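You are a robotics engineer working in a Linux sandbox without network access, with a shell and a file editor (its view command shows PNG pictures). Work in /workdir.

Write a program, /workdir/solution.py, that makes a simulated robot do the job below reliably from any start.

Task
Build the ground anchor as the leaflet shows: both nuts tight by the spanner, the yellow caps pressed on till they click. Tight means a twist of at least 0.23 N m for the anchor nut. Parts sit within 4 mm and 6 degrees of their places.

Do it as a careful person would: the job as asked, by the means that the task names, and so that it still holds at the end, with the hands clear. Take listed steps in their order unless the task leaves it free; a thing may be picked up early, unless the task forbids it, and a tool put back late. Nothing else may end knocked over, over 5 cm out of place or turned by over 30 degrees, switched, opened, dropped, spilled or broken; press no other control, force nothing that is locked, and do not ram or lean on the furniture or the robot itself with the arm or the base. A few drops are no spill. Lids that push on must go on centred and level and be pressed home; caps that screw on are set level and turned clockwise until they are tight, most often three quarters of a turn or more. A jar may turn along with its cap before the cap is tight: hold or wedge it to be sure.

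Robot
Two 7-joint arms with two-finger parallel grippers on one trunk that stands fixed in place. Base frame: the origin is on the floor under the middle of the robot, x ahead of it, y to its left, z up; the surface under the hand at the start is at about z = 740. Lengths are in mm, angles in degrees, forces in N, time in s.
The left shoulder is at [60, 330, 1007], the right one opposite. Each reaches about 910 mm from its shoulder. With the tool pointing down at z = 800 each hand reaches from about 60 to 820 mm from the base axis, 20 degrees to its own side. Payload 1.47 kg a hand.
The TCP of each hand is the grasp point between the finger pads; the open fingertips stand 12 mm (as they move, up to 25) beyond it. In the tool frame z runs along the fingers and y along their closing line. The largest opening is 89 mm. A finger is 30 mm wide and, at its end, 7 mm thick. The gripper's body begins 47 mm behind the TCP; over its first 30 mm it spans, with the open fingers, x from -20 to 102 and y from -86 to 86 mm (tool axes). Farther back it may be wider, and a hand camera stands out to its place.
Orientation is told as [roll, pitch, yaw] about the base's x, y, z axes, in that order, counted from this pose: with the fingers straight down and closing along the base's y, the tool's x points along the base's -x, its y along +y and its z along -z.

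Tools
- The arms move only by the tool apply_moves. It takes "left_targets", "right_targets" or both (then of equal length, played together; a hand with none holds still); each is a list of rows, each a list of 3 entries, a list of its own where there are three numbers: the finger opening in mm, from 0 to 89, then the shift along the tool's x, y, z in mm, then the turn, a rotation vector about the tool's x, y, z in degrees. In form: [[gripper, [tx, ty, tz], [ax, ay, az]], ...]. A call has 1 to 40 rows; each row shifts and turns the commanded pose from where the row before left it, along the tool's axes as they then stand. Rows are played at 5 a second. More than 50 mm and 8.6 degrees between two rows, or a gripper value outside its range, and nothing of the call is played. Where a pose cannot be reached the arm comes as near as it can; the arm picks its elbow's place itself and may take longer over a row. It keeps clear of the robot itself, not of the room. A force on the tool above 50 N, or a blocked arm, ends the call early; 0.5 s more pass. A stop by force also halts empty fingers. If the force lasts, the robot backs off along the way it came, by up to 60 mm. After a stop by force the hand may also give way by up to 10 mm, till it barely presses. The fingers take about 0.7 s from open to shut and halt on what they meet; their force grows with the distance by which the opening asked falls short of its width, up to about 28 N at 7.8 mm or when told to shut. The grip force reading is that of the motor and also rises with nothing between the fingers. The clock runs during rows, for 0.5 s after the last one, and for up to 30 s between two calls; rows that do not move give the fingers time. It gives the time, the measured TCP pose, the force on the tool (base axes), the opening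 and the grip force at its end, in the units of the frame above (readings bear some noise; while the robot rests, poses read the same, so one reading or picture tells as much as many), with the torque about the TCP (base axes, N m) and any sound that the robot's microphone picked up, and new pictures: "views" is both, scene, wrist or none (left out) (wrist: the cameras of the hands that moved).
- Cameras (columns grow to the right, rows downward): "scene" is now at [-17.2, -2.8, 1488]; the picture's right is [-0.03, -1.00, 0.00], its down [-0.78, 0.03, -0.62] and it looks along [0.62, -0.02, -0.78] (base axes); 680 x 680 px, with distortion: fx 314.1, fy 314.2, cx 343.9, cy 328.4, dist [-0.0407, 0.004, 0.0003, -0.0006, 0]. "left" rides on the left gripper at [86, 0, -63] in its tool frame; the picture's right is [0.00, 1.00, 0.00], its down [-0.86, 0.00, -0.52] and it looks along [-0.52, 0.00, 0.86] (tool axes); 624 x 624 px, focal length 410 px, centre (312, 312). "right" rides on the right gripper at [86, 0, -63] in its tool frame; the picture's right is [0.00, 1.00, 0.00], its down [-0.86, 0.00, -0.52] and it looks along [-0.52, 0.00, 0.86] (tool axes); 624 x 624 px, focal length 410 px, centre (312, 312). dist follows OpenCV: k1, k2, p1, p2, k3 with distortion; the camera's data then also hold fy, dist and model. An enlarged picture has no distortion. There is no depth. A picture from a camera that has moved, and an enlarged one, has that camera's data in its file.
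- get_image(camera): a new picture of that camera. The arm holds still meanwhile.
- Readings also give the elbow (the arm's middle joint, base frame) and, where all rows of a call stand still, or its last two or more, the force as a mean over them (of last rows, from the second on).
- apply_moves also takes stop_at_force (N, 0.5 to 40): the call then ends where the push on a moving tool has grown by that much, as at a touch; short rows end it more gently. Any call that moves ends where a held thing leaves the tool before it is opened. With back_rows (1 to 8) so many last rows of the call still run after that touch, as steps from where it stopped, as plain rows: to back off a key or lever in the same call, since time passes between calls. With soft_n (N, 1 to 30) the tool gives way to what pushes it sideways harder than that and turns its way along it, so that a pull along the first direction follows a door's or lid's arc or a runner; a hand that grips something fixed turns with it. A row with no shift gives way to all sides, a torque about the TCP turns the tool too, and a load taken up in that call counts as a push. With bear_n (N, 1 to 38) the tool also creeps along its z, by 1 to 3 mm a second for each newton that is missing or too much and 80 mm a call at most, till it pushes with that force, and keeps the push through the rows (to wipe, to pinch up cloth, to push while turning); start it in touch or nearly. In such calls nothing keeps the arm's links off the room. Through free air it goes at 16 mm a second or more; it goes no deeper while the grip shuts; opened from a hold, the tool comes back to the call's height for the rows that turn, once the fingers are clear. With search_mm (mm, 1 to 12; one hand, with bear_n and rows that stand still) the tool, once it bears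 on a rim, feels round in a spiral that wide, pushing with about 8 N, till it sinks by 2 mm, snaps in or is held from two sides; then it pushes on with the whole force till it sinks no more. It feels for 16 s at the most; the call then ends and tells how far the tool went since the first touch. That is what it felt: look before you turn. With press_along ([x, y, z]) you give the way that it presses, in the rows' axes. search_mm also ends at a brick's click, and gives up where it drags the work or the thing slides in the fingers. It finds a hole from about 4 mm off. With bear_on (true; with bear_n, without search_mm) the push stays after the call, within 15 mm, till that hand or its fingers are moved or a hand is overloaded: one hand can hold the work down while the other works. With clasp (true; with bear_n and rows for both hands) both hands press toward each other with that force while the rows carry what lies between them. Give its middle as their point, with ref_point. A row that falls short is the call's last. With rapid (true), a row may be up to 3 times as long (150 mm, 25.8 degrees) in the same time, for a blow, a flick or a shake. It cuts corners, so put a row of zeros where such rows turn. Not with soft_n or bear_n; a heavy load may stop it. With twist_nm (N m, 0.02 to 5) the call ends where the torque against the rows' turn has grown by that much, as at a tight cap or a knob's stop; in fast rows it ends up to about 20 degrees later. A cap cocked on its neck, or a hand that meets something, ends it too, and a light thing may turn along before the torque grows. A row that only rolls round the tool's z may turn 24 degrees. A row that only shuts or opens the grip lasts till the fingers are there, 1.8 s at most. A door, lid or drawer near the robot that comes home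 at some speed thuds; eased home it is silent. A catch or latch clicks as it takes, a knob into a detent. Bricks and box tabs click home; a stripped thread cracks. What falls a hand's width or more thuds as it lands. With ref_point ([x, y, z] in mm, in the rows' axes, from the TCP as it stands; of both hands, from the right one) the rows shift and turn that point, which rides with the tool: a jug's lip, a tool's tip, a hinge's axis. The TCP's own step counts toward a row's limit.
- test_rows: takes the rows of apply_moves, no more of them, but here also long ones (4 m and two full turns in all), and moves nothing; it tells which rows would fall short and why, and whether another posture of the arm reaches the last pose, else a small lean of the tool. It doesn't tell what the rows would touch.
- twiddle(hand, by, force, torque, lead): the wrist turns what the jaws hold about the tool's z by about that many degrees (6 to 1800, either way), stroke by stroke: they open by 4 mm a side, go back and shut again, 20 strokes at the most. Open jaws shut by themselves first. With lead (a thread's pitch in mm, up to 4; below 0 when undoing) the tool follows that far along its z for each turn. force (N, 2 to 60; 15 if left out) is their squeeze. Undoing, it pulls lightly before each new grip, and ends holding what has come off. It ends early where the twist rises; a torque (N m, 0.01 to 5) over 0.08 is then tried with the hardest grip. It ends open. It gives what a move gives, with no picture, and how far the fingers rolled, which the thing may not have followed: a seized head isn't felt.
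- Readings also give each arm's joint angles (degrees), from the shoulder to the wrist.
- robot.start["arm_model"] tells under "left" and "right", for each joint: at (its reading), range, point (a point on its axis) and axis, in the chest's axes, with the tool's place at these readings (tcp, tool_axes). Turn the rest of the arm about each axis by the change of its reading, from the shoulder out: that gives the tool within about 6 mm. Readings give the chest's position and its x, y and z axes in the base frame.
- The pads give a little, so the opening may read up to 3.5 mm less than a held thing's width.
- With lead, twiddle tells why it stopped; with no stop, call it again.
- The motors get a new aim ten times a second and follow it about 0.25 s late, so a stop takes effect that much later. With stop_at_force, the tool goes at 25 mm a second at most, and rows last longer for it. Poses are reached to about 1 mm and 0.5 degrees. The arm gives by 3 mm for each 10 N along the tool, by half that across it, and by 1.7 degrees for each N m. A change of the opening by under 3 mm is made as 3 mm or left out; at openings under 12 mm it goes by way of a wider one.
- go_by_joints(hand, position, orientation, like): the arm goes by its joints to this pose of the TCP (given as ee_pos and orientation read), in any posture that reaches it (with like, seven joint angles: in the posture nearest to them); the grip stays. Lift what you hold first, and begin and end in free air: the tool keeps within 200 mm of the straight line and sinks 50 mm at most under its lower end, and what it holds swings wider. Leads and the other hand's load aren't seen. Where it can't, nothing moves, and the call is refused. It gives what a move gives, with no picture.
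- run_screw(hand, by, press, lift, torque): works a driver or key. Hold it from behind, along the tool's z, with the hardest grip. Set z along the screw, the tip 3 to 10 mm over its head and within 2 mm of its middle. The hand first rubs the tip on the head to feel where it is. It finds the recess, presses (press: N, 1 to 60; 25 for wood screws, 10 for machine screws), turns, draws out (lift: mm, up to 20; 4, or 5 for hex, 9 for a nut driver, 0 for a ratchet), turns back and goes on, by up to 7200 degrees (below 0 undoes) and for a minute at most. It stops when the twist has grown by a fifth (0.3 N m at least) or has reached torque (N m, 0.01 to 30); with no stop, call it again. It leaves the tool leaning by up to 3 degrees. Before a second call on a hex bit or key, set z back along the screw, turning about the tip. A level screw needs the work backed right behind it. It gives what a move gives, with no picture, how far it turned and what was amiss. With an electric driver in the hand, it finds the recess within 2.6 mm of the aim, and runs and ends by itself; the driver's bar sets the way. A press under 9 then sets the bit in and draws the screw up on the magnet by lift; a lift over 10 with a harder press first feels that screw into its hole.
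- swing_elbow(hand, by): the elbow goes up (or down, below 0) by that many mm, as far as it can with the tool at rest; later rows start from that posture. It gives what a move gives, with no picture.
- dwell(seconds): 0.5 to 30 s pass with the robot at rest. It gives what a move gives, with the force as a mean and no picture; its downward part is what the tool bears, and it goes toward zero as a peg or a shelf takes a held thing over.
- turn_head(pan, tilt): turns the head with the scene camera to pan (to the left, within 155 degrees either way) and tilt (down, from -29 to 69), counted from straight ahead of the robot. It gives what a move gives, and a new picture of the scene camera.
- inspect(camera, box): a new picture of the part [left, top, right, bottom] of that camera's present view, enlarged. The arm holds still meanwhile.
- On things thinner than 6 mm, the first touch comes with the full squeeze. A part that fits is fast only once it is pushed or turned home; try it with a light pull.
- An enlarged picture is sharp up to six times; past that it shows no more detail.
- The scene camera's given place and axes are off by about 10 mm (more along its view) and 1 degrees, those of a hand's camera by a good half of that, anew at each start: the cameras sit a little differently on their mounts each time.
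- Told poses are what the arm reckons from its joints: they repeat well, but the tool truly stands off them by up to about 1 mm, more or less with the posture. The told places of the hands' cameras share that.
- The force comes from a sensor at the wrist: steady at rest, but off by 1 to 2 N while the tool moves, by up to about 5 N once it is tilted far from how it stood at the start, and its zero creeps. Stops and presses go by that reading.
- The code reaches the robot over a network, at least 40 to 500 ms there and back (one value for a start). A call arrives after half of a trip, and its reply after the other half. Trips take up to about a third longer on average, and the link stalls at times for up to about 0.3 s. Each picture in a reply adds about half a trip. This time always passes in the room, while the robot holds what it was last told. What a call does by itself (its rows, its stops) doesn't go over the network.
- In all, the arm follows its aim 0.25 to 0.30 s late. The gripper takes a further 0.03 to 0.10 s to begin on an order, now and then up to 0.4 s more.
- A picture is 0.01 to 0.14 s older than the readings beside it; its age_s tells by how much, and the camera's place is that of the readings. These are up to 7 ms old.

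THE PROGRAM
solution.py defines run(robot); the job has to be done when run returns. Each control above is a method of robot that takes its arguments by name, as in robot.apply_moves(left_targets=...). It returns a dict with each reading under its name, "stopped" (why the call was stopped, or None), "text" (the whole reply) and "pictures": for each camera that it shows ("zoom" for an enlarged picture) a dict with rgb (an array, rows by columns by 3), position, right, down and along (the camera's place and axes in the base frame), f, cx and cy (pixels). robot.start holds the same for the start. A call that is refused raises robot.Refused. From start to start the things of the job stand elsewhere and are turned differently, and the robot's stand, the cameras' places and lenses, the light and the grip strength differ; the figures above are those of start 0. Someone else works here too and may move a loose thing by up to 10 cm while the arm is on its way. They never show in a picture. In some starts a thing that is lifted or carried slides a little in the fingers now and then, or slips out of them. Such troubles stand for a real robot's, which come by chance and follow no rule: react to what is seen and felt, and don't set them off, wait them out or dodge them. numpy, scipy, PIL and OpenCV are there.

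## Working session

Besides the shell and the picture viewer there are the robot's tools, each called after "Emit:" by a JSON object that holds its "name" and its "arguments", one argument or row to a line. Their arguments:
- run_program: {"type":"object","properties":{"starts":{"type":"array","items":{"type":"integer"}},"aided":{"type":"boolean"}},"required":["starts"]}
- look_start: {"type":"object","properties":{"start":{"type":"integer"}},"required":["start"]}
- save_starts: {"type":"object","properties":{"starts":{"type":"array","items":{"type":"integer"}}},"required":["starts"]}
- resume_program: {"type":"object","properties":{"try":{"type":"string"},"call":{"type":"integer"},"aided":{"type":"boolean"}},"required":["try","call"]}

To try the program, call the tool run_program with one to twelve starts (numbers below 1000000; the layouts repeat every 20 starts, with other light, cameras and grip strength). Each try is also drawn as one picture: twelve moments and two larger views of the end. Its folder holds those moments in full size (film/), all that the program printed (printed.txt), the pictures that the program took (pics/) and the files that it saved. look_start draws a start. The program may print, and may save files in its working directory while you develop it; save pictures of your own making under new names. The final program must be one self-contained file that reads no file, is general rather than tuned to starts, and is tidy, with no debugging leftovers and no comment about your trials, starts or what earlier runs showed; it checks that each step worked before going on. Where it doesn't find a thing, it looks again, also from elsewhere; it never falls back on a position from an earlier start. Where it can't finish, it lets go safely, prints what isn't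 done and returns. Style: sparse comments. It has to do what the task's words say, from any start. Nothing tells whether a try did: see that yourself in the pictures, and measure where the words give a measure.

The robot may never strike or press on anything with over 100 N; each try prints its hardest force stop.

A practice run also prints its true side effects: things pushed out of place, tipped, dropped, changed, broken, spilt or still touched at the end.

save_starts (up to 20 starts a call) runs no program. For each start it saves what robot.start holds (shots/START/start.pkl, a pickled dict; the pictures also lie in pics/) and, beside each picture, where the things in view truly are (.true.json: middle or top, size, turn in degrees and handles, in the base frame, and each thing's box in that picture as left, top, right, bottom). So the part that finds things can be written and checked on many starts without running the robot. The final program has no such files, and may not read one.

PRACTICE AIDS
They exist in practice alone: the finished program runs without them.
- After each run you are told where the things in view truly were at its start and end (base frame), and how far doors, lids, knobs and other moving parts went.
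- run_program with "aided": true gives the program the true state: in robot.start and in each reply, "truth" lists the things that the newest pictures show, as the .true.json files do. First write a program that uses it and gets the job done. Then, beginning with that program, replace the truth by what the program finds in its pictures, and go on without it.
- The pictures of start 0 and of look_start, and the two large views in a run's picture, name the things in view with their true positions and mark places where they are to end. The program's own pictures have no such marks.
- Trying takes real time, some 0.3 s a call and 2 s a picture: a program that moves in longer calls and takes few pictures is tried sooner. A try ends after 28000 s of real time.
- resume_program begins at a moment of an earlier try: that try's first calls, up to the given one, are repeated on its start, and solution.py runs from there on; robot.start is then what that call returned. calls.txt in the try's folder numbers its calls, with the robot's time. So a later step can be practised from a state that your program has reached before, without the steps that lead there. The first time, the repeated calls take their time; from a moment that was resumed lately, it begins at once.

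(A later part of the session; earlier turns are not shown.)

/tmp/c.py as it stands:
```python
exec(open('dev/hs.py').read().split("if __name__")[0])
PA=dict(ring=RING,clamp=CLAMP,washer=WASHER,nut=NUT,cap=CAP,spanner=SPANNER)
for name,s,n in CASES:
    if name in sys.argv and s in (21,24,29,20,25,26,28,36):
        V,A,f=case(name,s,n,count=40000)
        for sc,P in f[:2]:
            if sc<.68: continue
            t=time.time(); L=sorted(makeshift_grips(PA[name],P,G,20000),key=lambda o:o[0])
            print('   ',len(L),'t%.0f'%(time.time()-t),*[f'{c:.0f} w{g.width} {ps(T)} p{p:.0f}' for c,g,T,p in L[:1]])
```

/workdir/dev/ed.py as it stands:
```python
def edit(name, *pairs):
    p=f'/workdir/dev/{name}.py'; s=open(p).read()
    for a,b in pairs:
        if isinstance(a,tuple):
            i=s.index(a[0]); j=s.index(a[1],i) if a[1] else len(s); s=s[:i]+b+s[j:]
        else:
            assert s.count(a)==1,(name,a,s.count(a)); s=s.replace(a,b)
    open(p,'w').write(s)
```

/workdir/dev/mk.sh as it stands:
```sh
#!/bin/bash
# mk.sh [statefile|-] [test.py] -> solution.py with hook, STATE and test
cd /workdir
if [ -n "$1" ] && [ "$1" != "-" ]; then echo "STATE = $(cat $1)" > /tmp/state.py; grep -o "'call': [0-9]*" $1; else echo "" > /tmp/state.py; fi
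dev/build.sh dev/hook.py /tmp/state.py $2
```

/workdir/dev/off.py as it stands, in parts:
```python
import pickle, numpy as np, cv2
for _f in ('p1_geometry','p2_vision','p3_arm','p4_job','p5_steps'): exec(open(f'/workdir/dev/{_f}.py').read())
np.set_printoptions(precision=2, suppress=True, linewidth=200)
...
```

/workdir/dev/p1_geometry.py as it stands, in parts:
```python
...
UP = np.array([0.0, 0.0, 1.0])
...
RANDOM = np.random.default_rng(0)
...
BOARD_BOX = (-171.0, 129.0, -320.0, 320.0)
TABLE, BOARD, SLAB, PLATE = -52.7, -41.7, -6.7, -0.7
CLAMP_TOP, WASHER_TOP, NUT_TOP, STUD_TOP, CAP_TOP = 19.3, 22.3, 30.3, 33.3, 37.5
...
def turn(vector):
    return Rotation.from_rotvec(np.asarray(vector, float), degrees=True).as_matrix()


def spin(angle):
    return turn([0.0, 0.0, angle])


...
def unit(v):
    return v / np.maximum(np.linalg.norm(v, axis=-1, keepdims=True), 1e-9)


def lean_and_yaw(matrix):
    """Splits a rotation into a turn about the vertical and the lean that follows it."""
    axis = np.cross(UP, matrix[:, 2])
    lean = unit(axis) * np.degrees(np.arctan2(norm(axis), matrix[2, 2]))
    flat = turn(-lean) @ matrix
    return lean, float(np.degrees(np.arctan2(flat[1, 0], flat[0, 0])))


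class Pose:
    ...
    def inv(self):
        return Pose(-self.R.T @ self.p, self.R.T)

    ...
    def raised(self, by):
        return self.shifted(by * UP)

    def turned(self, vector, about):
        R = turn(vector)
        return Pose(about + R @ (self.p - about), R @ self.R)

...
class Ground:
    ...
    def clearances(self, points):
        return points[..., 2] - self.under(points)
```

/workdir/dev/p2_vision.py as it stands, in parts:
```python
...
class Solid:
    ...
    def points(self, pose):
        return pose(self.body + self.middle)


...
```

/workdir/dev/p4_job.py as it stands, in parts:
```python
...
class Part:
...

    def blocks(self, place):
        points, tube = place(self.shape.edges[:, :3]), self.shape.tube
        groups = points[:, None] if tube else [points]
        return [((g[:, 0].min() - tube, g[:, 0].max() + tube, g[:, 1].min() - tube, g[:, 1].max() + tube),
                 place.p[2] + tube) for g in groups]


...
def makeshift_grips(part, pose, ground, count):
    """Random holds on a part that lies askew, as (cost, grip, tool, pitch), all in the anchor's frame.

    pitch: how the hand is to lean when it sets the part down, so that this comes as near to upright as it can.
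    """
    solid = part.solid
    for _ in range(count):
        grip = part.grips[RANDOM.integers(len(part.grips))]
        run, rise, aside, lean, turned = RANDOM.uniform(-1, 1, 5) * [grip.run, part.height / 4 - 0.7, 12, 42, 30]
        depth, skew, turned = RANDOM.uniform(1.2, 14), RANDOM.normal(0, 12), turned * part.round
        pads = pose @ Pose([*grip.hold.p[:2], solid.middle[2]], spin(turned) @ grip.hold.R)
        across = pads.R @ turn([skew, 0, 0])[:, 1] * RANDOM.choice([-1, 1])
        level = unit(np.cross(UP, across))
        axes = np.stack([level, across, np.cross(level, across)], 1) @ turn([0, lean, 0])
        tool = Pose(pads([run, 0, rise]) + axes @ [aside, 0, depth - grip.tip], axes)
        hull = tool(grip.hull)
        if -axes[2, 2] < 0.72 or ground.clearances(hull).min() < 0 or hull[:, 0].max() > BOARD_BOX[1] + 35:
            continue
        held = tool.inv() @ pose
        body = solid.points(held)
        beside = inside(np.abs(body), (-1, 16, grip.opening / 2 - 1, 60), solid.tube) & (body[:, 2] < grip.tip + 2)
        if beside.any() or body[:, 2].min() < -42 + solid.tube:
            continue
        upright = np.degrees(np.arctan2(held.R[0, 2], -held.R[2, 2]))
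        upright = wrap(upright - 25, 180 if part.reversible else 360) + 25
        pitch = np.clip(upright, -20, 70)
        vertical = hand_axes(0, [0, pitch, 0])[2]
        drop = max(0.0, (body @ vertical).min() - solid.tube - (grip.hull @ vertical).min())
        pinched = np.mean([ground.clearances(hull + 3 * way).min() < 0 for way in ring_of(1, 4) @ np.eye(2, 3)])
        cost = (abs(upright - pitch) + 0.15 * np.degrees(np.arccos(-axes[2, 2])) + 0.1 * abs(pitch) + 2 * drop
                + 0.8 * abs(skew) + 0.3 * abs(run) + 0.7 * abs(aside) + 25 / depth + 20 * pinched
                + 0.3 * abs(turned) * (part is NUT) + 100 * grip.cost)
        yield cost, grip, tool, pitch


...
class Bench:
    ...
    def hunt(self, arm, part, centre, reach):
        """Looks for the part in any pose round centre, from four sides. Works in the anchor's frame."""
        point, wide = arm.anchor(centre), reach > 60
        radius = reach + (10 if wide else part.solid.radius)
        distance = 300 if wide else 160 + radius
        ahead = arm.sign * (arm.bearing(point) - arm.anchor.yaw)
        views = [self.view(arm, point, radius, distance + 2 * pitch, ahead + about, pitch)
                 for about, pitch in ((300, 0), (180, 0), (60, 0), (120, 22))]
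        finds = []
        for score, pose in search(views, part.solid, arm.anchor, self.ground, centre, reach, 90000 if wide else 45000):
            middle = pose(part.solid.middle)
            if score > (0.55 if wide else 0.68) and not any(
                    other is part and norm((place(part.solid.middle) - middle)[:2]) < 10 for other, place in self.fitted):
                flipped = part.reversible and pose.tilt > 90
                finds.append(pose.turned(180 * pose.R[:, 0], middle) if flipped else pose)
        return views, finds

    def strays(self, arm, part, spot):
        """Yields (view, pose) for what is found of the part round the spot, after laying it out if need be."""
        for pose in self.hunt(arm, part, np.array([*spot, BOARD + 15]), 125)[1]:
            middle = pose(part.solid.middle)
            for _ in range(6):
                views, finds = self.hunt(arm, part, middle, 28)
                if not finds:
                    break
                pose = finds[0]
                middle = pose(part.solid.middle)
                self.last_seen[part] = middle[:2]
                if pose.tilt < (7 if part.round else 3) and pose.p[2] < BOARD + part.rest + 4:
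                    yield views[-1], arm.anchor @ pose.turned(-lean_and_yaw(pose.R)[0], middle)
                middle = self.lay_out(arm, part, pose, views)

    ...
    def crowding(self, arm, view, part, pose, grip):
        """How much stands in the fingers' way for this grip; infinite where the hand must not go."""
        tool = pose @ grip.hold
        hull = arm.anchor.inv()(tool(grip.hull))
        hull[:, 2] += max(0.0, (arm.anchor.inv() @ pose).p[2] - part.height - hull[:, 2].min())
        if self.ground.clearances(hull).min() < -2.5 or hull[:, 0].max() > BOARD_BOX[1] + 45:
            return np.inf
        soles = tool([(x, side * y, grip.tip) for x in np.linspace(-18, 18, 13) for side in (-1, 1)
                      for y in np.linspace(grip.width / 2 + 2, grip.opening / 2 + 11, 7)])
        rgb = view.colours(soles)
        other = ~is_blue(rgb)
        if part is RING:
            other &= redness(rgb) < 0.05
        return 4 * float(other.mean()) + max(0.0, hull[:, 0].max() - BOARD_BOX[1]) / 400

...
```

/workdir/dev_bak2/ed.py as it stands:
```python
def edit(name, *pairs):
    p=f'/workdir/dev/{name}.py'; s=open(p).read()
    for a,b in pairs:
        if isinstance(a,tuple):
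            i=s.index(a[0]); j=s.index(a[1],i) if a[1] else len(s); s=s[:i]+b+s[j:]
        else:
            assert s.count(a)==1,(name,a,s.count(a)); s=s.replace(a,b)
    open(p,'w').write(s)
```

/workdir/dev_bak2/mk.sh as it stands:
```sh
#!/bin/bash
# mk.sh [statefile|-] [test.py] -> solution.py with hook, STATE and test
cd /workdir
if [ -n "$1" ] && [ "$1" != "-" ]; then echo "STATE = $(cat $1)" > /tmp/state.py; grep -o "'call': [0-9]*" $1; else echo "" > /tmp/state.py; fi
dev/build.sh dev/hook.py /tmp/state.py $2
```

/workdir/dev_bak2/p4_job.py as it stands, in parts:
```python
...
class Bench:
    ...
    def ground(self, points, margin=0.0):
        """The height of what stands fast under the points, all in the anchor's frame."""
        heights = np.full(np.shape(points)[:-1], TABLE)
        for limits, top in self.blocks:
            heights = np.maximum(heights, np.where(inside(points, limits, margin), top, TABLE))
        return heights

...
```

```bash
cd /workdir; python3 - <<'E'
exec(open('dev/ed.py').read())
edit('p4_job',
(("        run, rise, aside, lean, turned =", "        held = tool.inv() @ pose\n        body"), '''        run, rise, turned = RANDOM.uniform(-1, 1, 3) * [grip.run, part.height / 4 - 0.7, 30 * part.round]
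        aside, lean, skew = RANDOM.uniform(-1, 1, 3) * RANDOM.uniform(0, 1, 3) ** RANDOM.choice([0, 2]) * [12, 42, 25]
        pads = pose @ Pose([*grip.hold.p[:2], solid.middle[2]], spin(turned) @ grip.hold.R)
        across = pads.R @ turn([skew, 0, 0])[:, 1] * RANDOM.choice([-1, 1])
        level = unit(np.cross(UP, across))
        axes = np.stack([level, across, np.cross(level, across)], 1) @ turn([0, lean, 0])
        depth = RANDOM.uniform(2, 14)
        tool = Pose(pads([run, 0, rise]) + axes @ [aside, 0, depth - grip.tip], axes)
        short = max(0.0, -ground.clearances(tool(grip.hull)).min()) / max(-axes[2, 2], 0.5)
        tool, depth = tool @ Pose([0, 0, -short]), depth - short
        hull = tool(grip.hull)
        if -axes[2, 2] < 0.72 or depth < 0.8 or ground.clearances(hull).min() < -0.1 or hull[:, 0].max() > FAR_LIMIT:
            continue
'''),
("ground.clearances(hull + 3 * way).min() < 0 for", "ground.clearances(hull + 3 * way).min() < -1 for"),
("hull[:, 0].max() > BOARD_BOX[1] + 45:", "hull[:, 0].max() > FAR_LIMIT:"),
(("                flipped = part.reversible", "        return views, finds"), '''                finds.append(part.settled(pose, self.ground))
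'''),
("""    def blocks(self, place):""", '''    def settled(self, pose, ground):
        """The pose the right way up if both ways are alike, level if it nearly is, and not sunk into the ground."""
        middle = pose(self.solid.middle)
        if self.reversible and pose.tilt > 90:
            pose = pose.turned(180 * pose.R[:, 0], middle)
        if pose.tilt < (7 if self.round else 3):
            pose = pose.turned(-lean_and_yaw(pose.R)[0], middle)
        return pose.raised(np.clip(-np.quantile(ground.clearances(self.solid.points(pose)), 0.3), 0, 3))

    def blocks(self, place):'''),
(("                if pose.tilt < (7 if part.round else 3) and", "                middle = self.lay_out"), '''                if pose.tilt < 1 and pose.p[2] < BOARD + part.rest + 4:
                    yield views[-1], arm.anchor @ pose
'''))
edit('p1_geometry', ("TABLE, BOARD, SLAB", "FAR_LIMIT = BOARD_BOX[1] + 42  # the leaflet stands behind the board\nTABLE, BOARD, SLAB"))
E
sed -i 's/makeshift_grips(PA\[name\],P,G/makeshift_grips(PA[name],PA[name].settled(P,G),G/' /tmp/c.py
export OMP_NUM_THREADS=1; (python3 /tmp/c.py  cap nut > /tmp/a.txt 2>&1 &  python3 /tmp/c.py washer ring > /tmp/b.txt 2>&1; wait); cat /tmp/a.txt /tmp/b.txt | cut -c1-90; dev/mk.sh - /tmp/t.py
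```

```text
nut 28 t5 0.88 [ 46. -85.  -2.] tilt 3 ; 0.82 [  12. -108.  -38.] tilt 5 ; 0.68 [  69. -16
    3860 t3 6 w17.0 [45.86 -84.34 18.75 | -0.6 0.1 y-101.5] p-1
    81 t2 19 w17.0 [12.40 -114.32 -15.86 | 0.7 1.0 y-90.5] p1
cap 28 t5 0.81 [  25. -152.  -33.] tilt 178 ; 0.79 [   4. -179.  -29.] tilt 122
    11674 t4 97 w26.0 [13.76 -160.59 -12.34 | 22.1 -30.7 y36.7] p70
    5461 t4 52 w26.0 [6.24 -172.22 -10.91 | -14.8 6.1 y-101.3] p70
nut 36 t5 0.86 [  10. -157.  -34.] tilt 154 ; 0.84 [28. -4. 24.] tilt 177 ; 0.70 [  69. -1
    6063 t4 18 w17.0 [15.07 -155.02 -11.25 | -3.9 12.9 y62.2] p-14
    2314 t3 10 w17.0 [28.08 -4.33 44.84 | -0.8 -0.2 y102.6] p1
cap 36 t5 0.80 [ -16. -114.  -33.] tilt 1 ; 0.62 [ -18. -106.  -27.] tilt 80
    776 t3 3 w26.0 [-15.63 -114.35 -14.65 | 0.2 0.0 y-90.6] p0
ring 21 t6 0.85 [ 25. 120. -16.] tilt 37
    354 t3 25 w13.5 [-10.32 142.02 -6.43 | -41.5 -4.6 y-122.5] p-2
ring 24 t6 0.88 [ 11. 131. -16.] tilt 26
    1552 t3 16 w13.5 [-23.04 141.20 2.11 | -24.3 -6.8 y-93.2] p2
ring 29 t6 0.87 [19. 67. 17.] tilt 151
    1811 t3 15 w13.5 [-15.42 78.89 33.38 | -29.8 -6.7 y87.3] p0
washer 28 t5 0.85 [  55. -149.  -41.] tilt 178 ; 0.80 [109.   8. -42.] tilt 4 ; 0.61 [ 24.
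    1551 t3 16 w26.0 [55.21 -149.12 -16.49 | 0.0 0.0 y24.8] p-0
    296 t3 16 w26.0 [109.11 7.98 -16.51 | -0.0 0.0 y0.9] p0
washer 36 t5 0.85 [  50. -119.  -40.] tilt 1 ; 0.78 [117.  24. -39.] tilt 179 ; 0.64 [-24.
    273 t3 17 w26.0 [50.40 -118.38 -16.49 | -0.1 0.0 y79.8] p0
    791 t3 12 w26.0 [117.51 23.73 -16.49 | 0.0 -0.0 y-31.1] p-0
```

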